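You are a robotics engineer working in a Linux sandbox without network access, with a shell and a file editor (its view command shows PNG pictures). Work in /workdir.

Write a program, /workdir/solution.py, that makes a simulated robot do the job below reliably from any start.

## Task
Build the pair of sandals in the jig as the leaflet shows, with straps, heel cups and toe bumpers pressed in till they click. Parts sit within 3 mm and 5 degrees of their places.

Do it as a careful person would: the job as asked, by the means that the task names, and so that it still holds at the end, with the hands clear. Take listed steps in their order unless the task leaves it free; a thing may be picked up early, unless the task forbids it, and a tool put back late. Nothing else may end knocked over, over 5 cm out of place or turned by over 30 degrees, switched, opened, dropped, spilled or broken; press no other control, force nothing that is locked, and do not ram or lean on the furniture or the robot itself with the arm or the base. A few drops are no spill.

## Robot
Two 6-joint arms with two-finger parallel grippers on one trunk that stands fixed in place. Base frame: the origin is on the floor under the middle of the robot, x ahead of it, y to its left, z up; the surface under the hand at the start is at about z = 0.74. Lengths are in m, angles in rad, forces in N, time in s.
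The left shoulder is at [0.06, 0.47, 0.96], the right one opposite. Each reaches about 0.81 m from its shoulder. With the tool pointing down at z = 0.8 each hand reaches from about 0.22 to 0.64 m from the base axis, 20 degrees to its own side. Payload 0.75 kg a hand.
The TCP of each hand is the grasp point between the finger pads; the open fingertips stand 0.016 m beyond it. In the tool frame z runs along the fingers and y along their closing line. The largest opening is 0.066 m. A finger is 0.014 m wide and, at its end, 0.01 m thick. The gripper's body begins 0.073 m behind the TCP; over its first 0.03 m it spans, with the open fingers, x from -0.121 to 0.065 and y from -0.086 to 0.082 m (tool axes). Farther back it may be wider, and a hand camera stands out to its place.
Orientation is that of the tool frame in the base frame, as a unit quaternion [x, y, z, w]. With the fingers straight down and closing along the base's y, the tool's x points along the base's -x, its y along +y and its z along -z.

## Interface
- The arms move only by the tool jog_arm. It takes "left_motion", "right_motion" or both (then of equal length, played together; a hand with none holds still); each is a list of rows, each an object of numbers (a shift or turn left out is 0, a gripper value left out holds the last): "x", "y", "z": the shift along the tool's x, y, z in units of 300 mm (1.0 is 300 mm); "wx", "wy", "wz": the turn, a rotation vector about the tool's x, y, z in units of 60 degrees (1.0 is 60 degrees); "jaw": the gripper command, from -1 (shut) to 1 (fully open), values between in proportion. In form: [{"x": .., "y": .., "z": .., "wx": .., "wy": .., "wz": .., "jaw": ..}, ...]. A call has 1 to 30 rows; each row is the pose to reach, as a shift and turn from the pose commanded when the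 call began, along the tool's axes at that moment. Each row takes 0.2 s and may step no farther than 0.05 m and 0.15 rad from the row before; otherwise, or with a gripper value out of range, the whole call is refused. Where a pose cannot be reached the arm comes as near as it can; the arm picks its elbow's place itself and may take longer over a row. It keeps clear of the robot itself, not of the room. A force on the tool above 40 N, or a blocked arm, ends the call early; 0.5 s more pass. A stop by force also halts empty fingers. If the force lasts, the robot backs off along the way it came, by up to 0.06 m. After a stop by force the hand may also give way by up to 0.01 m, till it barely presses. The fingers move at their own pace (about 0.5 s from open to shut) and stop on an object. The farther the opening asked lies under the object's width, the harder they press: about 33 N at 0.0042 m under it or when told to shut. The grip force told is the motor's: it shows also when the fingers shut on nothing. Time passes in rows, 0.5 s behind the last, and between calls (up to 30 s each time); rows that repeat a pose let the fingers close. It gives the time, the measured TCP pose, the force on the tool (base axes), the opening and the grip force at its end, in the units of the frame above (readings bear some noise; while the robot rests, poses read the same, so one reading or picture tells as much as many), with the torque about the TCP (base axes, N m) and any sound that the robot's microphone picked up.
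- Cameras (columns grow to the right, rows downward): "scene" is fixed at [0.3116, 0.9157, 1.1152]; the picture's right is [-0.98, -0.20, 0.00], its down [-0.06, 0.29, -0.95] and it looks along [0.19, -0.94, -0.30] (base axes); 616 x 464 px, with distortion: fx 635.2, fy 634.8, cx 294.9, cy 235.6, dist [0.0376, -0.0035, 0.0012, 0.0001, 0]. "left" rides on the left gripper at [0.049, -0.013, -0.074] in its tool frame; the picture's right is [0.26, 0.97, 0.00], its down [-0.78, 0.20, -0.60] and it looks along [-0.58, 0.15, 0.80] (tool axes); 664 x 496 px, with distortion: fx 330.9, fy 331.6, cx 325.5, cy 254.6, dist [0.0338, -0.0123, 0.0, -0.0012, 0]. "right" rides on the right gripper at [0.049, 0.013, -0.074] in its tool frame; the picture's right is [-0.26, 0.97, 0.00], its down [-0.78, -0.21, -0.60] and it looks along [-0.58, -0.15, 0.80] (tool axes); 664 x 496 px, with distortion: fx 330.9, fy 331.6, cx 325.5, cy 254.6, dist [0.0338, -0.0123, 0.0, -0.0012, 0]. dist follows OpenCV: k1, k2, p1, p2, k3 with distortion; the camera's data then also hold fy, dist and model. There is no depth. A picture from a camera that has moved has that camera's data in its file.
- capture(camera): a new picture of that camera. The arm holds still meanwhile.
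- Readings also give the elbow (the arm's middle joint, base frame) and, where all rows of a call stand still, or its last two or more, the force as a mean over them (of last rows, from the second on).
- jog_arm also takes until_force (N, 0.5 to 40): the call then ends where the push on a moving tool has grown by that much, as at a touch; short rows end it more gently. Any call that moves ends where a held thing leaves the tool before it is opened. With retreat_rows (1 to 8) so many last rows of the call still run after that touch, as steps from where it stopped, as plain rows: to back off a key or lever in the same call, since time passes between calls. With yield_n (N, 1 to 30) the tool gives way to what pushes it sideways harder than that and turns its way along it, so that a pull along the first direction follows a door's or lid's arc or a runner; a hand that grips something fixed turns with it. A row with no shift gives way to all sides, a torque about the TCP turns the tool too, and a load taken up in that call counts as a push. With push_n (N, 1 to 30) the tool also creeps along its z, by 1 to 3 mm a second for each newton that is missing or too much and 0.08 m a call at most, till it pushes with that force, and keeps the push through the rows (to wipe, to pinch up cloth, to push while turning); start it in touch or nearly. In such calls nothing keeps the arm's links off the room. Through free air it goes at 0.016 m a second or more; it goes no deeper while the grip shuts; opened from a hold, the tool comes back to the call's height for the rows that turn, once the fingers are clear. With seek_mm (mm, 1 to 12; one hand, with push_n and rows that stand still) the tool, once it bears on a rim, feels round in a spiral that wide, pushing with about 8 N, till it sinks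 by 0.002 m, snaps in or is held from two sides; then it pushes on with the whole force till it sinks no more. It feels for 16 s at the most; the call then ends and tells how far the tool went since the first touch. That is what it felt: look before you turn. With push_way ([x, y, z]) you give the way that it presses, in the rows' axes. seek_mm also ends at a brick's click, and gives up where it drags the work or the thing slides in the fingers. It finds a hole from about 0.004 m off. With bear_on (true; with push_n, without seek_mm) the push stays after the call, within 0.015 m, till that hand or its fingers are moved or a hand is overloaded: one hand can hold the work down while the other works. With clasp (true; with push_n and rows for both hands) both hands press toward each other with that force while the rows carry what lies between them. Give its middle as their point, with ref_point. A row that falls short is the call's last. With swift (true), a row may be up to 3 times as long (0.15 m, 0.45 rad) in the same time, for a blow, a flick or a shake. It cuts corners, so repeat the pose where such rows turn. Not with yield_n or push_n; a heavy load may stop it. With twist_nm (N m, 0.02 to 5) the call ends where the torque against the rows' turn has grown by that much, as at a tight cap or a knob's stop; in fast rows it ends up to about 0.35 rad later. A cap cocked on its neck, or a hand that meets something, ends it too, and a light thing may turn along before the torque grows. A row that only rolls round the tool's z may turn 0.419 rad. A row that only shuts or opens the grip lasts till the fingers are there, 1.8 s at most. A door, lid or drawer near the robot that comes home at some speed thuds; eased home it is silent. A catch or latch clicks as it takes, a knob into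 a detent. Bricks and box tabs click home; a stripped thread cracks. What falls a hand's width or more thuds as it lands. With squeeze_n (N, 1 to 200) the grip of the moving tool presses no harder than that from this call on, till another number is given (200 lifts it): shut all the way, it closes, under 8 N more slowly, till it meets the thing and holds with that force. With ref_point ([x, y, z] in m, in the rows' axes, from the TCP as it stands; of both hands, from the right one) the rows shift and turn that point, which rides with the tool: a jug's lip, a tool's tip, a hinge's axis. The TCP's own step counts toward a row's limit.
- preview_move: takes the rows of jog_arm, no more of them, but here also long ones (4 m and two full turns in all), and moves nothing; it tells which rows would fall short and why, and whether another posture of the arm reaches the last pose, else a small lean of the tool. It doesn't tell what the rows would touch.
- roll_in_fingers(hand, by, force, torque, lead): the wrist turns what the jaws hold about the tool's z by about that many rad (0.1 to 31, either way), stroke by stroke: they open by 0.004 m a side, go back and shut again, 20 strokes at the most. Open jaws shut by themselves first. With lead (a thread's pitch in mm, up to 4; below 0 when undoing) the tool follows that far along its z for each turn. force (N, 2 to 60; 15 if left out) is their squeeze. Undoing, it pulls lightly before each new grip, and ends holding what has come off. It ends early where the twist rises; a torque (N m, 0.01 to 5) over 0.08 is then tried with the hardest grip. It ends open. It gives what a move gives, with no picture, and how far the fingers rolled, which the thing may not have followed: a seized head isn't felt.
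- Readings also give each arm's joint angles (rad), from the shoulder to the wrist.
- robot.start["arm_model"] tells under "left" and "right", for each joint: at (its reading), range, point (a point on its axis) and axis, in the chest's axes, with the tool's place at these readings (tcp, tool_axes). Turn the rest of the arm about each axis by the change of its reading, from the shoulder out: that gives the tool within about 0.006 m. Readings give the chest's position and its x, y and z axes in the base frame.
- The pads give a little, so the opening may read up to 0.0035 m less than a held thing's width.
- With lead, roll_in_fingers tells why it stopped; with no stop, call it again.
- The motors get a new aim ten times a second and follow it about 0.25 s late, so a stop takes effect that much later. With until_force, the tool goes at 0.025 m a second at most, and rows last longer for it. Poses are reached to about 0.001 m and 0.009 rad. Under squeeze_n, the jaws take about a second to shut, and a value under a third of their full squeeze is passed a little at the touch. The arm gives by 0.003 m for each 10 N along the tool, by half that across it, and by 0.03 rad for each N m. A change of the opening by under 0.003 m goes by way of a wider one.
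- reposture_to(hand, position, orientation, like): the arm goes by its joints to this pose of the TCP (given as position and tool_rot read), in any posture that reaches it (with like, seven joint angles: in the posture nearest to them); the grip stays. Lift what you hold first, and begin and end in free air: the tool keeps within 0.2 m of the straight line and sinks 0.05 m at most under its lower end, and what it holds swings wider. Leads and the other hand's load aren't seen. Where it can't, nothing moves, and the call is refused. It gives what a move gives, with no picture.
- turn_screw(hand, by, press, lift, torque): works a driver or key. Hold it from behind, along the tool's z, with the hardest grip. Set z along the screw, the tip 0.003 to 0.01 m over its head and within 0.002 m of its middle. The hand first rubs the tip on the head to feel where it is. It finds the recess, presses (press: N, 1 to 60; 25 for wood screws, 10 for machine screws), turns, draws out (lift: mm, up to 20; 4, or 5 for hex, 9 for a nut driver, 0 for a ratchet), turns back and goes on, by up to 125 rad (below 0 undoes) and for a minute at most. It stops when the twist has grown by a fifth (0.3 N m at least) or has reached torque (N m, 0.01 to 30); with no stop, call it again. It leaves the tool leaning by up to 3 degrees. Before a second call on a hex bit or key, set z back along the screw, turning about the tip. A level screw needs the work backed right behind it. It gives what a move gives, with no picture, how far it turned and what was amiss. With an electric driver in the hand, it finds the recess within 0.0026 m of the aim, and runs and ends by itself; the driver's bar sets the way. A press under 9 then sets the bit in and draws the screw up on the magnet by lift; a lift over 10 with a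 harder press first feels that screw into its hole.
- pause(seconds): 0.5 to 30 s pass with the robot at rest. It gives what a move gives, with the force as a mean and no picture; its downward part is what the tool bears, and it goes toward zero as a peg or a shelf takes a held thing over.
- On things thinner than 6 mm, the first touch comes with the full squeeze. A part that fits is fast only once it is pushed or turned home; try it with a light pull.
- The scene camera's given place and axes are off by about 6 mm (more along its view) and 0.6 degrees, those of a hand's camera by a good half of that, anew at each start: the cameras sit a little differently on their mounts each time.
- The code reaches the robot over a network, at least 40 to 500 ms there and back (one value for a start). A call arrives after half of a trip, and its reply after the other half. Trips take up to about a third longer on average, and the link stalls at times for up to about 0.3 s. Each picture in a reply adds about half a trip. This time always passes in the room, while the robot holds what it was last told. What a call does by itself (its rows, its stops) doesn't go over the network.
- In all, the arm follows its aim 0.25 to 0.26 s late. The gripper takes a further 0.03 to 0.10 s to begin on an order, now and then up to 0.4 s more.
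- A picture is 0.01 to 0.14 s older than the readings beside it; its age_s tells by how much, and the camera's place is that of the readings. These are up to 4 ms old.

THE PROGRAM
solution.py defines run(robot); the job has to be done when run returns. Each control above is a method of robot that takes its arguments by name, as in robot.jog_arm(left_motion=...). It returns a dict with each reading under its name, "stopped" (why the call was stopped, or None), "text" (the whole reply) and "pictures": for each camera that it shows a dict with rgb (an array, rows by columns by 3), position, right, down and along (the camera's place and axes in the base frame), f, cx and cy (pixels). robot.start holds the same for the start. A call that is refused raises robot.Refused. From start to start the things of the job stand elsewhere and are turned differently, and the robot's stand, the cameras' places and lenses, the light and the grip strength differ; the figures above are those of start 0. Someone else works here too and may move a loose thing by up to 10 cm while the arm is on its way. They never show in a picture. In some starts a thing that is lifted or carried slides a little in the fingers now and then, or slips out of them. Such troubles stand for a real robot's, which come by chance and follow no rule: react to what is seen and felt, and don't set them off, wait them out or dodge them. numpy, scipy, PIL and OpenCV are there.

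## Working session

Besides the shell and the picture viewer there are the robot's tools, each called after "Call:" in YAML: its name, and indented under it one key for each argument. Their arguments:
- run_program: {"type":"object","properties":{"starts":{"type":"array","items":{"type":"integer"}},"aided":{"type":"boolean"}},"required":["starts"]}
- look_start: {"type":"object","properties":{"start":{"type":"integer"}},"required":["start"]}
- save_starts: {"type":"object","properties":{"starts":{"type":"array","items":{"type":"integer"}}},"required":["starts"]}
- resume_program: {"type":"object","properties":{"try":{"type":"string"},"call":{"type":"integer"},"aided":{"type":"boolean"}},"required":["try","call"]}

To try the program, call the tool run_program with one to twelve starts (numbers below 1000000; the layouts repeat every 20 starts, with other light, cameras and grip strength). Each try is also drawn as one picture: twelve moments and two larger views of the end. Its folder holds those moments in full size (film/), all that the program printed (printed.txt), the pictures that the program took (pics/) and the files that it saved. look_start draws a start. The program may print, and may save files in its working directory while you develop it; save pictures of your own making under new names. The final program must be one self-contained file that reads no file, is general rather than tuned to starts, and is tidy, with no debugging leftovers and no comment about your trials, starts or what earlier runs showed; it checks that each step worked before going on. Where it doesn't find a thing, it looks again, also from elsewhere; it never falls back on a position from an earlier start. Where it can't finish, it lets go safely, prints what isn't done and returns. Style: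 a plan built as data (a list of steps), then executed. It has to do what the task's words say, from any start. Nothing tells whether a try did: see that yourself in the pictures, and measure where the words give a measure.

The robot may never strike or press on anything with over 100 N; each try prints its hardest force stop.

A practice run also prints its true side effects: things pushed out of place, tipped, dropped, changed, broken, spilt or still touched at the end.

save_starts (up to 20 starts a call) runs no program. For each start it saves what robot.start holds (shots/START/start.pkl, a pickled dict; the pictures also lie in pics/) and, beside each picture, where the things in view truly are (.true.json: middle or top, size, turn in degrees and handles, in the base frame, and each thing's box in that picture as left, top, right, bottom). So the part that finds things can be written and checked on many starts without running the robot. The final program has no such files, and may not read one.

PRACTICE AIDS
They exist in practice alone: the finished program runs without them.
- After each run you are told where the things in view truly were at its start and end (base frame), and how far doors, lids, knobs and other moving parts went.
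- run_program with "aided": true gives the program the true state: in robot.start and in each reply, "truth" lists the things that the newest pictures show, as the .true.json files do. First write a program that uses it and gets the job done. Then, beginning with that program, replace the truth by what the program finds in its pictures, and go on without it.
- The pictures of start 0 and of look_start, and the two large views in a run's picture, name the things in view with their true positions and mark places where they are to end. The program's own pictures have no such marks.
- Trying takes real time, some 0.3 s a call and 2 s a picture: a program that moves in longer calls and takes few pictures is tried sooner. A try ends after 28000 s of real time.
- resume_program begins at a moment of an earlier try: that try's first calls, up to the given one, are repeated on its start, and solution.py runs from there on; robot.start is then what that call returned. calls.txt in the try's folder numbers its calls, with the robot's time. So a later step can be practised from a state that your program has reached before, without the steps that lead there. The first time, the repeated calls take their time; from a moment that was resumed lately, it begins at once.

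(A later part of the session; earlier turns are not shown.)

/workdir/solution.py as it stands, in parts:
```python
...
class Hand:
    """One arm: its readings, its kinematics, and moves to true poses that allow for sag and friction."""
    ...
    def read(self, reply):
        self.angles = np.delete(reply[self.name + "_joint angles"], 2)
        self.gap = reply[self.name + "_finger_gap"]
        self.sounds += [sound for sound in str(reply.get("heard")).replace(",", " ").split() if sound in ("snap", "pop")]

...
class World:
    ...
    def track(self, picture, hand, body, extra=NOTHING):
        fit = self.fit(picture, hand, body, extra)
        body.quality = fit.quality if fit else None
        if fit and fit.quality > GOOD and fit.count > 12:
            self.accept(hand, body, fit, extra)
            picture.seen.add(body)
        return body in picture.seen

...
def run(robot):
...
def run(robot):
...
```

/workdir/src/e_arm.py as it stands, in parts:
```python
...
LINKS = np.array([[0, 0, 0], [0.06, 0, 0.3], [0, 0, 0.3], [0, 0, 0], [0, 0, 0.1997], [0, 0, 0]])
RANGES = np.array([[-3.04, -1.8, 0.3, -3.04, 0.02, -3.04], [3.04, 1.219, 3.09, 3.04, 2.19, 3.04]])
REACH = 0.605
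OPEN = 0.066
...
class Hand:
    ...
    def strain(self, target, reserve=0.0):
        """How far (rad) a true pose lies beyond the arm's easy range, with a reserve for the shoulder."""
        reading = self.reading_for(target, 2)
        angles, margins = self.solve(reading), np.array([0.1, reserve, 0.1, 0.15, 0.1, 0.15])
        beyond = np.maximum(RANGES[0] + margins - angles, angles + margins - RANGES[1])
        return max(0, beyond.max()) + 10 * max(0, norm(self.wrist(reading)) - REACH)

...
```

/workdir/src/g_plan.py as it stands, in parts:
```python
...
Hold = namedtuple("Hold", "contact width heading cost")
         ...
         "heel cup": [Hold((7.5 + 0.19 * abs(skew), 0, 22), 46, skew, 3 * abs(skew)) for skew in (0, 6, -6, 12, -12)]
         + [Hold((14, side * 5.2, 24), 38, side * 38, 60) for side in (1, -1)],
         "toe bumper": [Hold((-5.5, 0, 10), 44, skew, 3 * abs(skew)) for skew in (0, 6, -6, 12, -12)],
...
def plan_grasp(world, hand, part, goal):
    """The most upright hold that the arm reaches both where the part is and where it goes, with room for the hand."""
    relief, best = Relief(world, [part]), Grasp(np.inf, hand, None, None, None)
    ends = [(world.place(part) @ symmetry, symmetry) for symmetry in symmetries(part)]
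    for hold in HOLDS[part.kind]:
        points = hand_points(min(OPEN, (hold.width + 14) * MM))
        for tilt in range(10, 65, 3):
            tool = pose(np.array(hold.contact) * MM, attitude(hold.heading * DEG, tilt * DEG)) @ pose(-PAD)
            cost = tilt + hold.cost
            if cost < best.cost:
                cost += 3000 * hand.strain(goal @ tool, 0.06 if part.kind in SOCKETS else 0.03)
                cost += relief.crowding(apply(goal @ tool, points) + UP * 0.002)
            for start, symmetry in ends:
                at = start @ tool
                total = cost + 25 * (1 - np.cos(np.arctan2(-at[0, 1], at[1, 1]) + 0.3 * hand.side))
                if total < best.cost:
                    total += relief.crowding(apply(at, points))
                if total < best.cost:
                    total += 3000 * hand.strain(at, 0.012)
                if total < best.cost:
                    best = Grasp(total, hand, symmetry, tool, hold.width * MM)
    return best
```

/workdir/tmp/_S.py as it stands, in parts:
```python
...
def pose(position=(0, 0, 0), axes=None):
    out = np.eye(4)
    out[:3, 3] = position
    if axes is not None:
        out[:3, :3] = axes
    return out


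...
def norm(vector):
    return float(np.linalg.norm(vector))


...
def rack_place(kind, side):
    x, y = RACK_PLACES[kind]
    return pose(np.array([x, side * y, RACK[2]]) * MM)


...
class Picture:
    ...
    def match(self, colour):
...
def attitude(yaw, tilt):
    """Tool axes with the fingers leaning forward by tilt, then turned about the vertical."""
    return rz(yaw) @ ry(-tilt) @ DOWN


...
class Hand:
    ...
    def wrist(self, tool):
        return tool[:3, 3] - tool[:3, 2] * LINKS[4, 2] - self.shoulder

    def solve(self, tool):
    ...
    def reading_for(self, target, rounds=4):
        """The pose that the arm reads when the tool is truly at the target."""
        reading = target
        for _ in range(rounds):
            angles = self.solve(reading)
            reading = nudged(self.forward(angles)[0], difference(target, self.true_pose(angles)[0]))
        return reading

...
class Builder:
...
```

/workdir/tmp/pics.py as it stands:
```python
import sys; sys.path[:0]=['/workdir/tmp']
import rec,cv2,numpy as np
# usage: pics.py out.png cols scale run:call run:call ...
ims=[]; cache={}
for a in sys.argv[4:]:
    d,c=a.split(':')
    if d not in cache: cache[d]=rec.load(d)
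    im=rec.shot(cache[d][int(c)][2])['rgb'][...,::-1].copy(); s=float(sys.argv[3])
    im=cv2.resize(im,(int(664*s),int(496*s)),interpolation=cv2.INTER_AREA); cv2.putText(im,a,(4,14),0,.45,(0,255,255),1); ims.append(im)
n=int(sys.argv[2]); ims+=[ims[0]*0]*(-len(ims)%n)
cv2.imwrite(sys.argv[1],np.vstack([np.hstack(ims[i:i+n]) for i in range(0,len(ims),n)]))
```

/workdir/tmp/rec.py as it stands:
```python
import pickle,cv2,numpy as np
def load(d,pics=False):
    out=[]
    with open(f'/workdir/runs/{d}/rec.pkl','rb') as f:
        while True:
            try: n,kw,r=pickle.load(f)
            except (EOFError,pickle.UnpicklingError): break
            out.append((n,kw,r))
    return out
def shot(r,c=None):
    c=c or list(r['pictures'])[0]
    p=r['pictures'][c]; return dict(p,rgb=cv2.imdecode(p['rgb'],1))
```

```bash
cd /workdir/tmp && export OMP_NUM_THREADS=1 && cat > a2.py <<'E'
import rec,sys,numpy as np
np.set_printoptions(suppress=True,precision=4,linewidth=200)
d,h,a,b=sys.argv[1],sys.argv[2],int(sys.argv[3]),int(sys.argv[4])
R=rec.load(d)
for i in range(a,b+1):
    n,kw,r=R[i]
    if n=='capture': print(i,'capture',kw['camera']); continue
    m=kw.get(h+'_motion')
    if m is None: print(i,n,'other'); continue
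    print(i,round(r['time'],1),r[h+'_position'],r[h+'_joint angles'],r[h+'_finger_gap'],r[h+'_contact_force'],r.get('heard'),len(m),'rows',(r['stopped'] or '')[:400])
    if str(i) in sys.argv[5:]:
        for row in m: print('     ',np.round(np.array([row[k] for k in 'xyz'])*300,1),np.round(np.array([row[k] for k in ('wx','wy','wz')])*60,1),round(row['jaw'],2))
E
python a2.py 013_start2 right 88 96 93; python a2.py 013_start3 right 113 119 117 118
```

```text
88 capture left
89 jog_arm other
90 172.1 [0.6427, -0.0852, 0.8556] [0.66, 1.131, 0.0, 0.487, -0.325, 1.007, 0.744] 0.0599 [-15.5, -13.1, 3.5] None 15 rows 
91 173.4 [0.6468, -0.0818, 0.8796] [0.661, 1.122, 0.0, 0.438, -0.323, 1.016, 0.738] 0.0599 [-18.9, -15.8, 7.2] None 3 rows 
92 capture right
93 175.1 [0.6514, -0.0798, 0.9069] [0.661, 1.098, 0.0, 0.41, -0.323, 1.03, 0.737] 0.0599 [-9.2, -7.7, 0.4] None 5 rows stopped in row 3 (right hand): the force on the tool passed its limit at 40 N (the readings are from after the stop); the commanded pose is now the measured one
      [-4.   2.3 -0.4] [-0.6 -0.9  0.2] 0.82
      [-14.7  -1.5  -3.4] [-0.9 -1.9  1. ] 0.82
      [-21.4   0.3 -10.2] [-1.3 -2.5  1.2] 0.82
      [-25.2   1.3 -13.9] [-1.5 -2.9  1.3] 0.82
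      [-27.4   1.9 -15.9] [-1.7 -3.2  1.3] 0.82
94 177.3 [0.6574, -0.0738, 0.901] [0.66, 1.112, 0.0, 0.419, -0.339, 0.965, 0.757] 0.0599 [7.3, 5.7, -0.2] None 13 rows stopped in row 8 (right hand): the force on the tool passed its limit at 40 N (the readings are from after the stop); the commanded pose is now the measured one
95 179.7 [0.6608, -0.071, 0.9426] [0.658, 1.08, 0.0, 0.37, -0.328, 0.981, 0.745] 0.0599 [-0.4, -1.5, 0.2] None 13 rows stopped in row 9 (right hand): the force on the tool passed its limit at 40 N (the readings are from after the stop); the commanded pose is now the measured one
96 182.3 [0.6638, -0.0717, 0.9326] [0.658, 1.086, 0.0, 0.394, -0.339, 0.955, 0.764] 0.0599 [-6.4, -4.9, 0.0] None 16 rows stopped in row 10 (right hand): the force on the tool passed its limit at 40 N (the readings are from after the stop); the commanded pose is now the measured one
113 212.9 [0.6553, -0.0206, 0.7954] [0.644, 1.19, 0.0, 0.768, 0.079, 0.19, -0.052] 0.0518 [-3.6, -0.4, 1.0] None 8 rows 
114 214.8 [0.6523, -0.019, 0.7922] [0.646, 1.187, 0.0, 0.77, 0.052, 0.206, -0.026] 0.0518 [8.2, 5.5, -4.3] None 6 rows 
115 216.3 [0.6521, -0.0198, 0.7936] [0.648, 1.183, 0.0, 0.775, 0.054, 0.204, -0.03] 0.0373 [3.7, 2.2, 0.3] None 3 rows 
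116 capture right
117 219.0 [0.6451, -0.0221, 0.797] [0.648, 1.148, 0.0, 0.815, 0.08, 0.232, -0.066] 0.0374 [17.6, 10.6, -11.2] None 8 rows 
      [-1.7 -0.1 -1.6] [ 0.   0.1 -0. ] -1.0
      [-5.4 -0.3 -4.9] [ 0.   0.2 -0.1] -1.0
      [-9.1 -0.5 -8.3] [ 0.   0.3 -0.1] -1.0
      [-12.6  -0.4 -10.8] [ 0.   0.3 -0.1] -1.0
      [-15.3  -0.2 -12.6] [ 0.   0.3 -0.1] -1.0
      [-17.4  -0.1 -14. ] [-0.   0.3 -0.1] -1.0
      [-19.   -0.  -15.1] [-0.   0.3 -0.1] -1.0
      [-20.3   0.  -15.9] [-0.   0.3 -0.1] -1.0
118 220.2 [0.6436, -0.0242, 0.7998] [0.649, 1.136, 0.0, 0.82, 0.054, 0.262, -0.047] 0.0374 [5.4, 5.1, -4.1] None 4 rows stopped in row 4 (right hand): the force on the tool passed its limit at 40 N (the readings are from after the stop); the commanded pose is now the measured one
      [-3.   5.6 -6.2] [-0.4  1.1 -0.5] -1.0
      [-11.    6.  -11.7] [-0.4  1.1 -0.5] -1.0
      [-15.5   6.2 -14.7] [-0.4  1.1 -0.5] -1.0
      [-18.    6.3 -16.4] [-0.4  1.1 -0.5] -1.0
119 221.7 [0.6358, -0.0207, 0.8082] [0.665, 1.089, 0.0, 0.899, -0.031, 0.204, 0.044] 0.0 [-6.1, -4.7, 2.2] None 13 rows stopped in row 4 (right hand): the force on the tool passed its limit at 40 N (the readings are from after the stop); the commanded pose is now the measured one
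```

View /workdir/runs/013_start2/film.png

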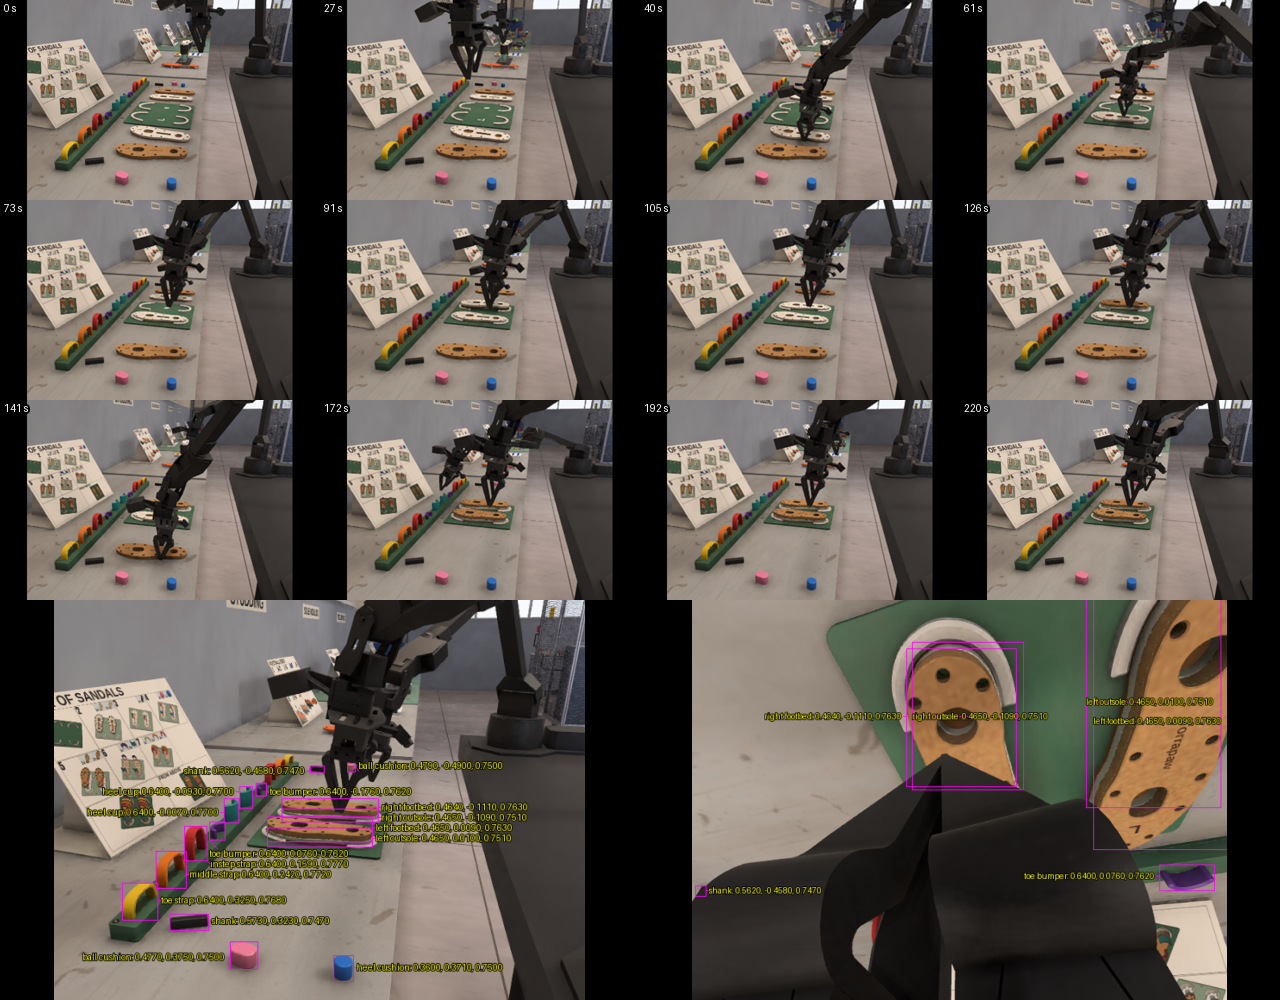

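```bash
cd /workdir/tmp && export OMP_NUM_THREADS=1 && cat replay.py && python pics.py m1.png 2 0.9 013_start3:112 013_start3:116 && python a2.py 013_start3 right 86 92 90 && python a2.py 011_start0 right 262 266 && python a2.py 011_start1 right 267 271
```

```text
# replays a recorded run through its own solution.py, dumping states after each step
import sys,os,types,pickle; sys.path[:0]=['/workdir','/workdir/tmp']
import rec,numpy as np
d=sys.argv[1]; R=rec.load(d); src=open(f'/workdir/runs/{d}/solution.py').read()
src=src[:src.index('# ================= development harness')]
dev=open('/workdir/dev.py').read()
m=types.ModuleType('S'); exec(src+dev,m.__dict__)
class Rb:
    Refused=RuntimeError; start=R[0][2]; n=0
    def __getattr__(s,name):
        def call(**kw):
            s.n+=1; n,k,r=R[s.n]; assert n==name,(s.n,n,name)
            return dict(r,pictures={c:rec.shot(r,c) for c in r['pictures']}) if r.get('pictures') else r
        return call
os.chdir(f'/workdir/runs/{d}'); m.Builder.note=lambda *a:None
m._run(Rb())
86 158.5 [0.6459, -0.1005, 0.7941] [0.672, 1.175, 0.0, 0.625, -0.517, 0.866, 0.948] 0.0601 [-0.4, -0.3, 1.4] None 9 rows 
87 160.5 [0.6424, -0.1023, 0.7942] [0.672, 1.161, 0.0, 0.656, -0.518, 0.857, 0.949] 0.0601 [8.6, 7.2, -2.7] None 7 rows 
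88 161.9 [0.6426, -0.1029, 0.7941] [0.672, 1.159, 0.0, 0.658, -0.52, 0.857, 0.953] 0.0458 [7.3, 5.4, 0.4] None 3 rows 
89 capture right
90 165.2 [0.6445, -0.1014, 0.8241] [0.672, 1.112, 0.0, 0.649, -0.496, 0.892, 0.916] 0.0458 [4.7, 4.6, -3.6] None 10 rows 
      [-0.6 -0.  -2.1] [-0.1  0.3 -0.2] -1.0
      [-3.6  0.2 -6.1] [-0.1  0.3 -0.2] -1.0
      [ -6.7   0.4 -10.1] [-0.1  0.3 -0.2] -1.0
      [-10.5   1.6 -12.8] [-0.3 -0.1 -0.1] -1.0
      [-14.6   3.2 -15.1] [-0.7 -0.6  0.2] -1.0
      [-17.4   3.6 -18.2] [-0.7 -0.6  0.2] -1.0
      [-19.4   3.7 -20.9] [-0.8 -0.6  0.2] -1.0
      [-20.9   3.7 -22.9] [-0.8 -0.6  0.2] -1.0
      [-22.1   3.8 -24.4] [-0.8 -0.6  0.2] -1.0
      [-23.    3.8 -25.6] [-0.8 -0.6  0.2] -1.0
91 168.3 [0.3838, -0.1244, 0.8307] [1.054, 0.482, 0.0, 1.871, -0.995, 0.726, 1.847] 0.0458 [2.1, 2.9, -2.5] None 12 rows 
92 capture right
262 441.9 [0.6439, -0.024, 0.7926] [0.752, 1.197, 0.0, 0.782, -1.164, 0.412, 1.447] 0.0588 [-1.3, 0.6, 1.9] None 2 rows 
263 443.9 [0.6448, -0.0258, 0.7907] [0.75, 1.199, 0.0, 0.785, -1.162, 0.412, 1.445] 0.0437 [-2.0, -2.0, 3.2] None 3 rows 
264 capture right
265 446.8 [0.6437, -0.0254, 0.8187] [0.75, 1.136, 0.0, 0.815, -1.1, 0.424, 1.374] 0.0431 [5.5, 5.0, -5.0] None 6 rows 
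266 448.0 [0.6445, -0.0261, 0.8291] [0.75, 1.115, 0.0, 0.82, -1.07, 0.431, 1.34] 0.0431 [5.2, 5.8, -4.1] None 2 rows 
267 415.6 [0.6352, -0.0081, 0.7929] [0.761, 1.194, 0.0, 0.77, -1.012, 0.38, 1.152] 0.0578 [0.1, 0.9, 0.8] None 1 rows 
268 417.1 [0.6352, -0.0083, 0.7926] [0.761, 1.194, 0.0, 0.771, -1.025, 0.38, 1.159] 0.043 [1.3, 0.8, 2.0] None 3 rows 
269 capture right
270 419.9 [0.6355, -0.0089, 0.8218] [0.763, 1.133, 0.0, 0.796, -0.969, 0.401, 1.096] 0.043 [5.3, 5.5, -4.6] None 6 rows 
271 421.1 [0.635, -0.0077, 0.8322] [0.764, 1.115, 0.0, 0.798, -0.937, 0.412, 1.061] 0.043 [4.3, 6.5, -5.3] None 2 rows 
```

View /workdir/tmp/m1.png

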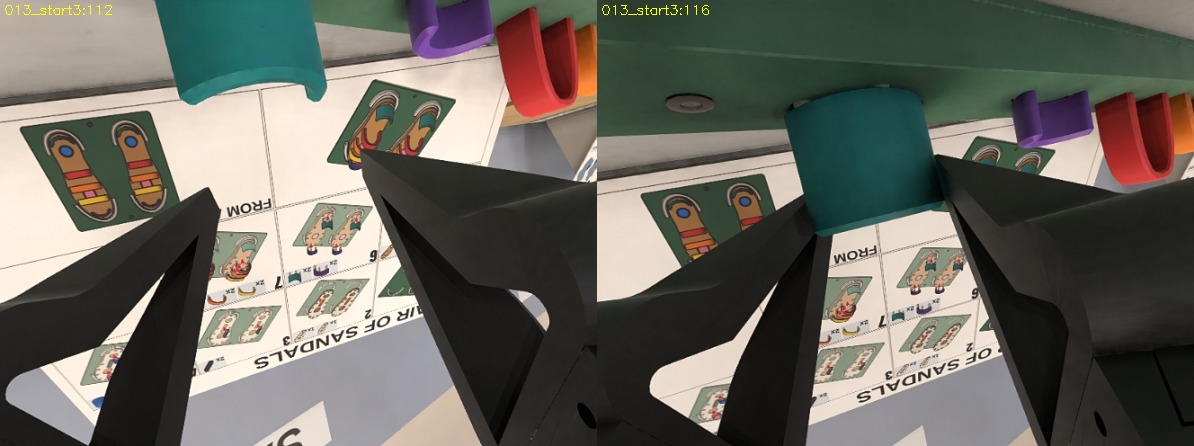

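```bash
cd /workdir/tmp && export OMP_NUM_THREADS=1 && grep -h "grasp left heel cup" -A9 ../runs/011_start3/log.txt | cut -c1-140 | head -12; cat > t7.py <<'E'
import sys,time,glob,pickle; sys.path[:0]=['/workdir/tmp','/workdir']
import rec,build,numpy as np
S=build.load(); R=rec.load('009_start1')
class Rb: start=R[0][2]
for d,n in (('011_start0',493),('011_start1',0),('011_start2',0),('011_start3',0)):
    f=sorted(glob.glob(f'../runs/{d}/state_*.pkl'),key=lambda s:int(s.split('_')[-1][:-4]))
    st=pickle.load(open(f[-1],'rb'))
    B=S.Builder(Rb); W=B.world
    rack=st['bodies']['rack'][1]; print(d,np.round(rack[:3,3],4))
    for side in (-1,1):
        h=W.hands[side]; h.trim=st['hands'][h.name]['trim']; print(' ',h.name,np.round(h.trim[:13],3))
        cup=rack@S.rack_place('heel cup',1)
        for skew in (12,16,20,24,30,38):
            row=[]
            for tilt in (50,55,60,65,70,75):
                a=skew*S.DEG; b=19.74*np.sin(a)*0.6
                c=np.array([7.9+b*np.cos(a),-side*b*np.sin(a),20])*1e-3
                tool=cup@S.pose(c,S.attitude(-side*a,tilt*S.DEG))@S.pose(-S.PAD)
                r=h.reading_for(tool); q=h.solve(r)
                row.append('%.3f/%.2f%s'%(q[1],q[2],'*' if q[1]<1.207 and S.norm(h.wrist(r))<.6 else ' '))
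            print('    ',skew,*row)
E
python t7.py
```

```text
[241] grasp left heel cup right 127 tilt 64 skew 21
[244] seen 0.96 [-0.2 -0.2  0.  -0.  -0.   0.1]
[245] reach [0.1 0.2 0.7] [ 0.3 -0.4 -0. ]
[246] gap 0.0424 0.0438
[247] held 0.3 [ 0.5  0.6  1.7  0.1 -0.6 -0.1]
   !! [250] stopped in row 3 (right hand): the held thing left the tool; the commanded pose is now the measured one None  [0.4, 0.4, 0.1] [-
[250] TROUBLE the left heel cup slipped from the fingers
[261] TROUBLE the left heel cup is nowhere to be seen
[269] TROUBLE the left heel cup is nowhere to be seen
[269] grasp right heel cup right 41 tilt 40 skew 0
011_start0 [ 0.6388 -0.0351  0.74  ]
  right [ 0.051  0.002  0.007 -0.066 -0.003 -0.01   0.002 -0.011 -0.021 -0.015
  0.013  0.     0.003]
     12 1.379/0.31  1.314/0.49  1.278/0.62  1.270/0.69  1.279/0.74  1.301/0.75 
     16 1.341/0.39  1.265/0.59  1.238/0.70  1.234/0.77  1.244/0.81  1.267/0.83 
     20 1.289/0.49  1.232/0.66  1.210/0.76  1.207/0.83  1.218/0.87  1.241/0.88 
     24 1.259/0.55  1.210/0.70  1.190/0.80* 1.188/0.87* 1.200/0.91* 1.223/0.93 
     30 1.236/0.60  1.191/0.74* 1.173/0.84* 1.171/0.90* 1.183/0.94* 1.206/0.96*
     38 1.233/0.61  1.188/0.75* 1.169/0.85* 1.167/0.91* 1.179/0.95* 1.201/0.97*
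  left [-0.038  0.006 -0.003  0.028  0.04  -0.06  -0.003 -0.001 -0.011 -0.011
 -0.01  -0.     0.002]
     12 1.379/0.31  1.403/0.31  1.369/0.43  1.341/0.55  1.343/0.60  1.363/0.62 
     16 1.379/0.31  1.361/0.40  1.304/0.57  1.290/0.65  1.296/0.70  1.317/0.72 
     20 1.380/0.31  1.303/0.52  1.265/0.65  1.255/0.73  1.263/0.77  1.284/0.79 
     24 1.365/0.34  1.269/0.58  1.238/0.70  1.230/0.78  1.239/0.82  1.260/0.84 
     30 1.311/0.45  1.241/0.64  1.214/0.75  1.208/0.83  1.217/0.87  1.239/0.89 
     38 1.298/0.48  1.232/0.66  1.205/0.77* 1.202/0.84* 1.208/0.89  1.230/0.91 
011_start1 [ 0.646  -0.0505  0.74  ]
  right [-0.001 -0.002  0.007 -0.008  0.016  0.056  0.001 -0.012 -0.005 -0.011
  0.008  0.002  0.001]
     12 1.383/0.31  1.324/0.48  1.288/0.61  1.280/0.68  1.290/0.72  1.313/0.74 
     16 1.348/0.38  1.272/0.59  1.246/0.69  1.242/0.76  1.253/0.80  1.277/0.82 
     20 1.293/0.49  1.238/0.66  1.217/0.76  1.214/0.82  1.226/0.86  1.250/0.88 
     24 1.262/0.56  1.214/0.71  1.196/0.80* 1.194/0.86* 1.206/0.90* 1.230/0.92 
     30 1.236/0.61  1.194/0.75* 1.176/0.84* 1.176/0.90* 1.188/0.94* 1.212/0.96 
     38 1.230/0.62  1.188/0.76* 1.170/0.85* 1.170/0.92* 1.182/0.96* 1.205/0.98*
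  left [ 0.017  0.007 -0.016 -0.057 -0.017  0.028  0.003 -0.008 -0.003 -0.021
 -0.    -0.002 -0.002]
     12 1.378/0.31  1.402/0.31  1.429/0.31  1.406/0.41  1.390/0.50  1.404/0.54 
     16 1.378/0.31  1.403/0.31  1.368/0.43  1.332/0.56  1.330/0.63  1.347/0.66 
     20 1.379/0.31  1.403/0.31  1.311/0.55  1.290/0.65  1.292/0.71  1.310/0.73 
     24 1.379/0.31  1.334/0.45  1.278/0.62  1.262/0.71  1.266/0.76  1.285/0.79 
     30 1.380/0.31  1.294/0.53  1.250/0.68  1.237/0.76  1.242/0.81  1.262/0.84 
     38 1.380/0.31  1.284/0.55  1.242/0.69  1.230/0.78  1.235/0.83  1.254/0.86 
011_start2 [ 0.6306 -0.0601  0.7401]
  right [-0.002  0.011 -0.017 -0.046  0.078  0.037 -0.003  0.018 -0.    -0.021
 -0.005 -0.001  0.   ]
     12 1.317/0.44  1.256/0.61  1.234/0.71  1.233/0.77  1.246/0.81  1.270/0.82 
     16 1.261/0.55  1.217/0.69  1.200/0.78* 1.200/0.84* 1.214/0.88  1.238/0.89 
     20 1.227/0.62  1.189/0.75* 1.174/0.84* 1.176/0.89* 1.189/0.93* 1.214/0.94 
     24 1.204/0.67* 1.169/0.79* 1.156/0.87* 1.158/0.93* 1.172/0.97* 1.196/0.98*
     30 1.184/0.71* 1.152/0.83* 1.139/0.91* 1.141/0.97* 1.155/1.00* 1.179/1.02*
     38 1.180/0.72* 1.147/0.84* 1.145/0.90* 1.136/0.98* 1.150/1.02* 1.174/1.03*
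  left [ 0.005 -0.007 -0.     0.047  0.022  0.011  0.001 -0.002 -0.004  0.009
  0.004  0.003 -0.003]
     12 1.384/0.31  1.409/0.31  1.435/0.31  1.379/0.48  1.374/0.55  1.392/0.57 
     16 1.385/0.31  1.410/0.31  1.340/0.50  1.318/0.61  1.321/0.66  1.340/0.68 
     20 1.385/0.31  1.343/0.44  1.293/0.60  1.279/0.69  1.285/0.74  1.305/0.76 
     24 1.386/0.31  1.301/0.53  1.263/0.66  1.252/0.74  1.259/0.79  1.279/0.82 
     30 1.360/0.36  1.267/0.60  1.236/0.72  1.227/0.80  1.235/0.84  1.256/0.87 
     38 1.336/0.41  1.255/0.63  1.225/0.74  1.217/0.82  1.225/0.87  1.245/0.89 
011_start3 [ 0.6474 -0.044   0.74  ]
  right [ 0.024 -0.007  0.    -0.054 -0.016  0.023  0.008 -0.014  0.005 -0.006
  0.005  0.004 -0.001]
     12 1.381/0.31  1.363/0.40  1.308/0.56  1.294/0.65  1.301/0.70  1.322/0.72 
     16 1.381/0.31  1.297/0.53  1.262/0.66  1.254/0.73  1.263/0.78  1.285/0.80 
     20 1.338/0.40  1.259/0.61  1.231/0.72  1.226/0.79  1.235/0.84  1.257/0.86 
     24 1.297/0.48  1.234/0.66  1.210/0.77  1.205/0.84* 1.215/0.88  1.238/0.90 
     30 1.268/0.54  1.213/0.70  1.191/0.81* 1.187/0.87* 1.198/0.92* 1.220/0.94 
     38 1.265/0.55  1.210/0.71  1.187/0.81* 1.183/0.88* 1.194/0.93* 1.216/0.95 
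  left [-0.007  0.001 -0.002 -0.009 -0.025 -0.009  0.001 -0.008 -0.012  0.011
 -0.002  0.001 -0.   ]
     12 1.379/0.31  1.404/0.31  1.430/0.31  1.452/0.32  1.420/0.44  1.431/0.48 
     16 1.380/0.31  1.405/0.31  1.408/0.36  1.358/0.51  1.352/0.59  1.368/0.61 
     20 1.380/0.31  1.405/0.31  1.337/0.50  1.311/0.61  1.311/0.67  1.329/0.70 
     24 1.381/0.31  1.368/0.38  1.300/0.58  1.281/0.67  1.284/0.73  1.302/0.76 
     30 1.381/0.31  1.319/0.48  1.270/0.64  1.255/0.73  1.259/0.78  1.277/0.81 
     38 1.381/0.31  1.306/0.51  1.260/0.66  1.246/0.75  1.250/0.80  1.268/0.83 
```

```bash
cd /workdir/tmp && export OMP_NUM_THREADS=1 && cat > replay2.py <<'E'
# replays a run, printing the lag filter between calls a and b
import sys,os,types,pickle; sys.path[:0]=['/workdir','/workdir/tmp']
import rec,numpy as np
np.set_printoptions(suppress=True,precision=1,linewidth=200)
d=sys.argv[1]; a,b=int(sys.argv[2]),int(sys.argv[3]); R=rec.load(d); src=open(f'/workdir/runs/{d}/solution.py').read()
src=src[:src.index('# ================= development harness')]
m=types.ModuleType('S'); exec(src,m.__dict__)
class Rb:
    Refused=RuntimeError; start=R[0][2]; n=0
    def __getattr__(s,name):
        def call(**kw):
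            s.n+=1; n,k,r=R[s.n]; assert n==name,(s.n,n,name)
            if s.n>b: sys.exit()
            return dict(r,pictures={c:rec.shot(r,c) for c in r['pictures']}) if r.get('pictures') else r
        return call
f=m.Hand.follow
def follow(s,track,pace,push=None):
    o=f(s,track,pace,push)
    if s.robot.n>=a and s.name==sys.argv[4]: print(s.robot.n,'goal',track[-1].round(3)[1:3].tolist(),'miss',(s.angles-track[-1])*1e3,'cmd',(s.solve(s.command)-track[-1])[1:3]*1e3,s.ways[1:3],'bias',s.lag[:6]*1e3,'aim',s.lag[16:]*1e3, 'fr',s.lag[7:9]*1e3,'sag',s.lag[12:14]*1e3)
    return o
m.Hand.follow=follow
m.run(Rb())
E
python replay2.py 013_start2 48 96 right
```

```text
48 goal [0.729, 1.48] miss [ 0.7 -4.7  9.3 -2.5 -4.   3.9] cmd [-7.8 -1. ] [1. 1.] bias [ 0.5  2.3 -0.2  0.8  0.1  0.2] aim [-0.1 -0.9  0.2] fr [26.3 27.3] sag [47.5 24.1]
49 goal [0.734, 1.48] miss [-1.3  3.2 -2.8  3.4  3.1 -4.4] cmd [ -2.6 -13.1] [ 1. -1.] bias [ 0.5  2.3 -0.2  0.8  0.1  0.2] aim [-0.1 -0.9  0.2] fr [26.3 27.3] sag [47.5 24.1]
52 goal [0.349, 2.132] miss [ 0.2  4.1 -8.4  6.7  0.1 -4.3] cmd [-29.6  -0.6] [-1.  1.] bias [ 2.3  3.3 -1.9  2.5  0.4  0.8] aim [ 0.6 -1.4  0.1] fr [26.9 27.6] sag [47.5 23.8]
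54 goal [0.384, 2.137] miss [  2.   -4.4   6.1   0.6 -13.1   2.4] cmd [-11.3   3.1] [1. 1.] bias [ 1.7  2.2 -1.4  3.1 -1.5  0.3] aim [ 0.  -1.4 -0.1] fr [27.6 27.6] sag [48.2 24. ]
55 goal [0.425, 2.137] miss [ -0.   -3.3  -1.4 -14.3  -0.2  14.9] cmd [ -9.6 -11.3] [ 1. -1.] bias [ 1.6  1.5 -2.3  1.5 -1.5 -0.6] aim [-1.8  2.1  0.1] fr [27.7 26.8] sag [48.5 23.8]
56 goal [0.425, 2.137] miss [ -7.   -1.3  -1.4 -11.3  -3.2   3.9] cmd [-7.3 -1.2] [1. 1.] bias [ 1.6  1.3 -2.6 -0.2 -1.3 -1.5] aim [-3.2  2.9 -0.4] fr [27.8 26.6] sag [48.6 23.6]
57 goal [0.425, 2.137] miss [ -7.    0.7  -1.4  14.7   6.8 -24.1] cmd [-6.7 -5. ] [1. 1.] bias [ 4.   2.1 -1.3  1.2 -1.6 -2.5] aim [-0.4 -0.1  1.1] fr [27.6 26.3] sag [48.1 24.1]
60 goal [0.344, 2.133] miss [ 0.   5.4 -8.5  2.1 11.   2.8] cmd [-27.7 -11.5] [-1. -1.] bias [ 3.4  2.9 -0.9  1.4 -1.1 -2. ] aim [1.4 0.9 1.8] fr [28.2 26. ] sag [48.5 23.6]
61 goal [0.665, 1.468] miss [-4.1 -2.5  9.2 -0.8 -4.7  0.6] cmd [-14.9  -3.6] [ 1. -1.] bias [ 1.6  2.5  0.1  1.  -1.6 -1.4] aim [1.2 0.3 1.6] fr [28.4 26.6] sag [48.1 25.2]
63 goal [0.678, 1.47] miss [-0.8 -1.   4.6 -1.7 -2.6  4.1] cmd [-12.8   6.5] [1. 1.] bias [ 1.4  2.7  0.2  0.6 -1.7 -0.4] aim [1.  0.  1.5] fr [28.4 25.8] sag [48.1 25.4]
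64 goal [0.678, 1.47] miss [-0.8 -1.   4.6  0.3 -9.6  4.1] cmd [-12.3   4.3] [1. 1.] bias [ 1.1  2.8 -0.2  0.7 -2.6  0.3] aim [ 0.7 -0.3  1.2] fr [28.4 25.2] sag [48.2 25.4]
66 goal [0.696, 1.472] miss [ 1.7  6.  -1.8 -7.   2.   4.2] cmd [ -8.6 -10.5] [ 1. -1.] bias [ 1.1  2.8 -0.2  0.7 -2.6  0.3] aim [ 0.7 -0.3  1.2] fr [28.4 25.2] sag [48.2 25.4]
67 goal [0.713, 1.473] miss [-0.3 -2.7  6.6 -0.4  3.   2.3] cmd [-3.2  6.7] [1. 1.] bias [ 1.1  2.8 -0.2  0.7 -2.6  0.3] aim [ 0.7 -0.3  1.2] fr [28.4 25.2] sag [48.2 25.4]
70 goal [-0.051, 2.13] miss [-0.3 -6.9  2.7  0.6  1.8  2. ] cmd [-29.5   4.2] [-1.  1.] bias [ 0.2  0.5 -0.4  1.2 -1.8  0. ] aim [ 0.  -0.3  1.3] fr [27.7 25.1] sag [49.  24.9]
90 goal [1.171, 0.47] miss [ -0.1 -40.1  17.3  -1.8  -7.5   3.7] cmd [-12.9 -19.8] [ 1. -1.] bias [-0.2 -7.  -6.   0.5 -4.5  1.4] aim [-1.6 -1.2  8.9] fr [28.1 23.2] sag [46.8 22.2]
91 goal [1.171, 0.47] miss [  0.9 -49.4 -32.3   0.4   2.4  -2.7] cmd [ 27.4 -49.1] [ 1. -1.] bias [ -0.4 -15.9 -15.3  -1.4 -12.5   4. ] aim [-3.2 -1.4 25.4] fr [28.5 20.4] sag [44.6 17.7]
93 goal [1.234, 0.37] miss [   0.8 -136.4   39.8   -6.7  -10.6   13. ] cmd [-136.4   39.8] [ 1. -1.] bias [ -0.4 -15.9 -15.3  -1.4 -12.5   4. ] aim [-3.2 -1.4 25.4] fr [28.5 20.4] sag [44.6 17.7]
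94 goal [1.258, 0.396] miss [  -0.2 -145.6   22.8  -13.7  -29.8   13.1] cmd [-145.6   22.8] [ 1. -1.] bias [ -0.4 -15.9 -15.3  -1.4 -12.5   4. ] aim [-3.2 -1.4 25.4] fr [28.5 20.4] sag [44.6 17.7]
95 goal [1.258, 0.396] miss [  -2.2 -177.6  -26.2   -2.7  -13.8    1.1] cmd [-177.6  -26.2] [ 1. -1.] bias [ -0.4 -15.9 -15.3  -1.4 -12.5   4. ] aim [-3.2 -1.4 25.4] fr [28.5 20.4] sag [44.6 17.7]
96 goal [1.258, 0.396] miss [  -2.2 -171.6   -2.2  -13.7  -39.8   20.1] cmd [-171.6   -2.2] [ 1. -1.] bias [ -0.4 -15.9 -15.3  -1.4 -12.5   4. ] aim [-3.2 -1.4 25.4] fr [28.5 20.4] sag [44.6 17.7]
```

```bash
cd /workdir/tmp && export OMP_NUM_THREADS=1 && python - <<'E'
import rec,re,collections
R=rec.load('013_start2')
for i in (90,91): print(i,[l for l in R[i][2]['text'].split('\n') if not re.match(r'(left_|chest|time)',l)], R[i][2].keys() if i==90 else '')
C=collections.Counter()
for d in ('011_start0','011_start1','011_start2','011_start3','013_start2','013_start3'):
    for n,kw,r in rec.load(d):
        for l in r.get('text','').split('\n'):
            if not re.match(r'(left_|right_|chest|time|left joints|right joints)',l): C[re.sub(r'[-\d.]+','#',l)[:200]]+=1
for k,v in C.most_common(): print(v,k)
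E
python a2.py 013_start2 right 90 91 90 91; python a2.py 013_start2 right 66 71
```

```text
90 ['right_position: [0.6427, -0.0852, 0.8556]', 'right_tool_rot: [-0.008, 0.955, 0.046, 0.293]', 'right_contact_force: [-15.5, -13.1, 3.5]', 'right_torque: [-0.01, -0.05, -0.07]', 'right_finger_gap: 0.0599', 'right_finger_force: 0.1', 'right_joint angles: [0.66, 1.131, 0.0, 0.487, -0.325, 1.007, 0.744]', 'right_elbow: [0.2949, -0.289, 1.0347]', "right joints allow a turn about the tool's z of: [2.269, -3.665]"] dict_keys(['stopped', 'text', 'time', 'left_position', 'left_tool_rot', 'left_contact_force', 'left_torque', 'left_finger_gap', 'left_finger_force', 'left_joint angles', 'left_elbow', 'right_position', 'right_tool_rot', 'right_contact_force', 'right_torque', 'right_finger_gap', 'right_finger_force', 'right_joint angles', 'right_elbow', "right joints allow a turn about the tool's z of", 'chest position', 'chest axes', 'truth', 'pictures'])
91 ['right_position: [0.6468, -0.0818, 0.8796]', 'right_tool_rot: [-0.007, 0.948, 0.059, 0.311]', 'right_contact_force: [-18.9, -15.8, 7.2]', 'right_torque: [0.0, 0.02, -0.03]', 'right_finger_gap: 0.0599', 'right_finger_force: 0.0', 'right_joint angles: [0.661, 1.122, 0.0, 0.438, -0.323, 1.016, 0.738]', 'right_elbow: [0.2938, -0.2876, 1.0322]', "right joints allow a turn about the tool's z of: [2.269, -3.665]"] 
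629 taken
39 heard: snap
30 stops so far: #, the hardest at # N
6 stopped in row # (right hand): the force on the tool passed its limit at # N (the readings are from after the stop); the commanded pose is now the measured one
4 heard: pop
1 right hand out of reach, approached as far as the arm can: row # (row #: the arm is stretched; short by # m and # rad)
1 stopped in row # (right hand): the held thing left the tool; the commanded pose is now the measured one
90 172.1 [0.6427, -0.0852, 0.8556] [0.66, 1.131, 0.0, 0.487, -0.325, 1.007, 0.744] 0.0599 [-15.5, -13.1, 3.5] None 15 rows 
      [-12.6  15.8   9.6] [-0.1 -0.9 -0.3] 0.82
      [-31.7  37.2  23.7] [-0.3 -2.6 -0.4] 0.82
      [-50.9  58.6  37.8] [-0.4 -4.3 -0.6] 0.82
      [-70.1  80.   51.8] [-0.5 -6.  -0.7] 0.82
      [-89.4 101.4  65.8] [-0.7 -7.7 -0.8] 0.82
      [-108.7  122.8   79.7] [-0.8 -9.4 -1. ] 0.82
      [-126.9  143.1   93.3] [ -0.8 -11.   -1.1] 0.82
      [-146.3  164.5  107.1] [ -0.9 -12.7  -1.2] 0.82
      [-165.7  185.9  120.8] [ -1.  -14.4  -1.3] 0.82
      [-185.1  207.3  134.5] [ -1.1 -16.2  -1.4] 0.82
      [-202.9  226.9  146.9] [ -1.1 -17.8  -1.9] 0.82
      [-212.4  238.2  154. ] [ -1.3 -18.6  -1.9] 0.82
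      [-218.3  244.8  158.2] [ -1.4 -19.1  -1.9] 0.82
      [-221.5  248.4  160.5] [ -1.4 -19.4  -1.9] 0.82
      [-223.3  250.4  161.8] [ -1.4 -19.6  -1.9] 0.82
91 173.4 [0.6468, -0.0818, 0.8796] [0.661, 1.122, 0.0, 0.438, -0.323, 1.016, 0.738] 0.0599 [-18.9, -15.8, 7.2] None 3 rows 
      [ 5.4 -0.8  7.7] [ 0.2  0.4 -0.1] 0.82
      [ 8.8 -1.6 11.8] [ 0.5  0.8 -0.3] 0.82
      [10.8 -2.  14.1] [ 0.6  1.  -0.3] 0.82
66 124.2 [0.4329, -0.1035, 0.7863] [0.808, 0.702, 0.0, 1.47, -0.119, 0.792, 0.89] 0.0535 [-3.1, -3.4, 0.6] None 6 rows 
67 126.3 [0.4321, -0.1055, 0.7788] [0.806, 0.71, 0.0, 1.48, -0.115, 0.775, 0.892] 0.0535 [-0.4, -2.0, 5.3] None 7 rows 
68 130.2 [0.4335, -0.1051, 0.8007] [0.805, 0.668, 0.0, 1.473, -0.113, 0.824, 0.887] 0.0661 [-0.5, 0.4, -2.9] None 15 rows 
69 capture right
70 134.2 [0.3872, -0.3396, 0.924] [0.394, -0.058, 0.0, 2.133, -0.037, 0.829, 0.412] 0.0661 [2.9, 1.9, -0.7] None 12 rows 
71 jog_arm other
```

```bash
cd /workdir/tmp && ls ../runs/013_start2/film; python - <<'E'
import rec,cv2,glob,numpy as np
R=rec.load('013_start2')
for i in (88,89,90,91,93,94,95,96,97,98,99): 
    r=R[i][2]
    if 'left_position' in r: print(i,R[i][0],list(R[i][1]),r['time'],r['left_position'],r['left_joint angles'],r['left_contact_force'],r['right_joint angles'],r['right_contact_force'],r['right_torque'])
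f=sorted(glob.glob('../runs/013_start2/film/*'))
a=cv2.imread(f[9]); b=rec.shot(R[92][2])['rgb'][...,::-1]
cv2.imwrite('m1.png',np.hstack([cv2.resize(a,(660,496)),b]))
E
```

```text
00_0s.png
01_27s.png
02_40s.png
03_61s.png
04_73s.png
05_91s.png
06_105s.png
07_126s.png
08_141s.png
09_172s.png
10_192s.png
11_220s.png
89 jog_arm ['left_motion'] 168.3 [0.384, 0.2507, 0.9244] [0.668, 0.098, 0.0, 1.936, -0.178, 0.948, 0.717] [3.4, -2.0, -0.6] [0.391, -0.065, 0.0, 2.138, -0.035, 0.829, 0.408] [1.1, 0.9, -0.5] [0.02, -0.02, -0.01]
90 jog_arm ['right_motion'] 172.1 [0.3834, 0.2496, 0.9235] [0.668, 0.096, 0.0, 1.937, -0.178, 0.948, 0.717] [2.9, -2.3, -0.1] [0.66, 1.131, 0.0, 0.487, -0.325, 1.007, 0.744] [-15.5, -13.1, 3.5] [-0.01, -0.05, -0.07]
91 jog_arm ['right_motion'] 173.4 [0.3833, 0.2498, 0.9235] [0.668, 0.096, 0.0, 1.939, -0.178, 0.948, 0.717] [3.1, -3.6, -1.5] [0.661, 1.122, 0.0, 0.438, -0.323, 1.016, 0.738] [-18.9, -15.8, 7.2] [0.0, 0.02, -0.03]
93 jog_arm ['right_motion'] 175.1 [0.3839, 0.2493, 0.9236] [0.668, 0.096, 0.0, 1.939, -0.178, 0.944, 0.717] [0.9, -0.4, 0.3] [0.661, 1.098, 0.0, 0.41, -0.323, 1.03, 0.737] [-9.2, -7.7, 0.4] [0.04, -0.04, -0.02]
94 jog_arm ['right_motion'] 177.3 [0.3838, 0.2493, 0.9235] [0.668, 0.094, 0.0, 1.939, -0.178, 0.942, 0.717] [0.2, 0.7, -0.1] [0.66, 1.112, 0.0, 0.419, -0.339, 0.965, 0.757] [7.3, 5.7, -0.2] [-0.03, 0.05, 0.04]
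95 jog_arm ['right_motion'] 179.7 [0.3838, 0.2493, 0.9235] [0.668, 0.096, 0.0, 1.939, -0.178, 0.942, 0.717] [0.8, -0.1, 0.0] [0.658, 1.08, 0.0, 0.37, -0.328, 0.981, 0.745] [-0.4, -1.5, 0.2] [-0.02, 0.03, 0.04]
96 jog_arm ['right_motion'] 182.3 [0.3838, 0.2493, 0.9235] [0.668, 0.096, 0.0, 1.939, -0.178, 0.942, 0.717] [0.2, -0.9, -0.1] [0.658, 1.086, 0.0, 0.394, -0.339, 0.955, 0.764] [-6.4, -4.9, 0.0] [0.02, -0.03, 0.05]
97 jog_arm ['right_motion'] 184.1 [0.3837, 0.2493, 0.9235] [0.668, 0.096, 0.0, 1.939, -0.178, 0.942, 0.717] [-0.4, -0.2, 0.2] [0.658, 1.082, 0.0, 0.365, -0.332, 0.974, 0.763] [-6.2, -5.3, 1.4] [-0.01, 0.03, -0.02]
98 jog_arm ['right_motion'] 185.8 [0.3837, 0.2493, 0.9234] [0.668, 0.096, 0.0, 1.939, -0.178, 0.942, 0.717] [0.2, -0.2, 1.0] [0.658, 1.1, 0.0, 0.393, -0.335, 0.949, 0.759] [6.5, 4.6, -0.5] [-0.11, -0.01, 0.03]
99 jog_arm ['right_motion'] 187.7 [0.3837, 0.2492, 0.9234] [0.668, 0.096, 0.0, 1.939, -0.178, 0.942, 0.717] [-0.2, 0.9, 1.0] [0.661, 1.026, 0.0, 0.417, -0.325, 0.976, 0.735] [7.6, 6.3, 0.4] [-0.04, 0.08, 0.0]
```

View /workdir/tmp/m1.png

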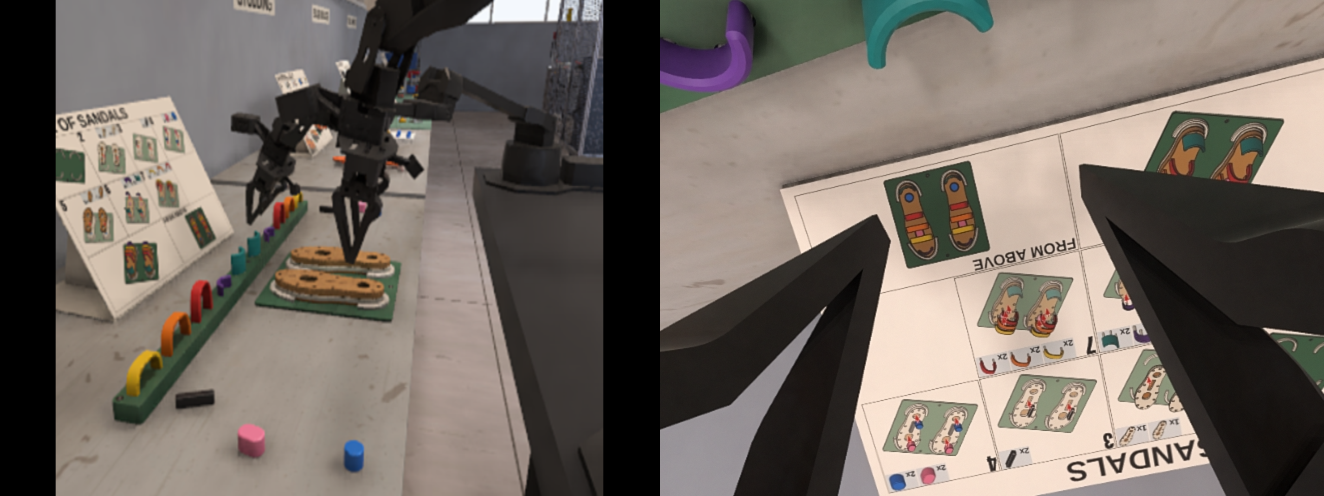

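```bash
cd /workdir && export OMP_NUM_THREADS=1 && python - <<'E'
p='src/e_arm.py'; s=open(p).read()
s=s.replace("[-3.04, -1.8, 0.3, -3.04, 0.02, -3.04]","[-3.04, -1.8, 0.5, -3.04, 0.02, -3.04]")
s=s.replace("REACH = 0.605","REACH = 0.599")
s=s.replace("np.array([0.1, reserve, 0.1, 0.15, 0.1, 0.15])","np.array([0.1, reserve, 0.16, 0.15, 0.1, 0.15])")
open(p,'w').write(s)
p='src/g_plan.py'; s=open(p).read()
s=s.replace("[Hold((14, side * 5.2, 24), 38, side * 38, 60) for side in (1, -1)]","[Hold((12.6, side * 4.2, 18), 38, side * 36, 60) for side in (1, -1)]")
s=s.replace("range(10, 65, 3)","range(10, 68, 3)")
open(p,'w').write(s)
E
cd tmp; python t6.py 0.0 | cut -c1-150 | grep -A1 -E "cup|bumper|strap"; python t6.py -0.03 | cut -c1-150 | grep -A1 -E "left heel cup"
```

```text
grasp right heel cup right 41 tilt 40 skew 0
     0.27 [ 0.69  1.16  0.67 -0.59  0.83  0.99] [ 1.08  0.56  1.87 -1.12  0.68  1.98] [15.1, 15.1, 32.0, 15.1]
grasp left heel cup right 116 tilt 55 skew 36
     1.79 [ 0.68  1.21  0.73 -0.17  0.25  0.2 ] [ 1.11  0.72  1.75 -2.08  0.45  2.41] [10.8, 10.8, 6.9, 6.9]
grasp right toe bumper right 20 tilt 19 skew 0
     0.05 [ 0.52  1.1   0.7  -0.19  1.06  0.59] [ 0.72  0.93  1.01 -0.26  0.96  0.84] [4.3, 4.1, 11.4, 4.3]
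grasp left toe bumper left 44 tilt 43 skew 0
     0.15 [ 0.74  1.17  0.72 -0.71  0.79  1.13] [ 0.93  1.12  0.8  -0.78  0.89  1.34] [3.0, 3.0, 7.9, 3.0]
grasp left toe strap left 40 tilt 34 skew 0
     0.08 [ 0.3   0.76  1.48 -0.48  0.37  0.71] [ 0.94  1.05  0.86 -0.59  0.94  1.22] [2.3, -11.6, 2.3, 2.3]
grasp left middle strap left 22 tilt 16 skew 0
     0.05 [ 0.41  1.01  0.87 -0.13  1.01  0.47] [ 0.9   1.09  0.68 -0.23  1.2   0.96] [4.5, -5.5, 4.5, 4.5]
grasp left instep strap left 26 tilt 25 skew 0
     0.07 [ 0.56  1.08  0.75 -0.28  0.95  0.68] [ 0.98  0.91  1.06 -0.44  0.96  1.21] [7.8, 7.8, 31.8, 7.8]
grasp right toe strap right 28 tilt 22 skew 0
     0.05 [ 0.09  0.78  1.37 -0.06  0.62  0.13] [ 0.76  0.82  1.25 -0.36  0.82  0.98] [3.0, -11.4, 3.0, 3.0]
grasp right middle strap right 16 tilt 10 skew 0
     0.03 [ 0.23  0.95  0.97 -0.05  1.05  0.25] [ 0.74  0.82  1.21 -0.14  0.99  0.82] [5.0, -5.9, 5.0, 5.0]
grasp right instep strap right 11 tilt 10 skew 0
     0.02 [ 0.37  1.07  0.71 -0.07  1.19  0.39] [ 0.79  0.73  1.36 -0.15  0.93  0.87] [9.0, 9.0, 33.0, 9.0]
grasp left heel cup right 163 tilt 58 skew 36
     1.85 [ 0.68  1.22  0.79 -0.29  0.15  0.32] [ 1.12  0.76  1.77 -2.19  0.51  2.53] [10.8, 10.8, 2.3, 2.3]
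```

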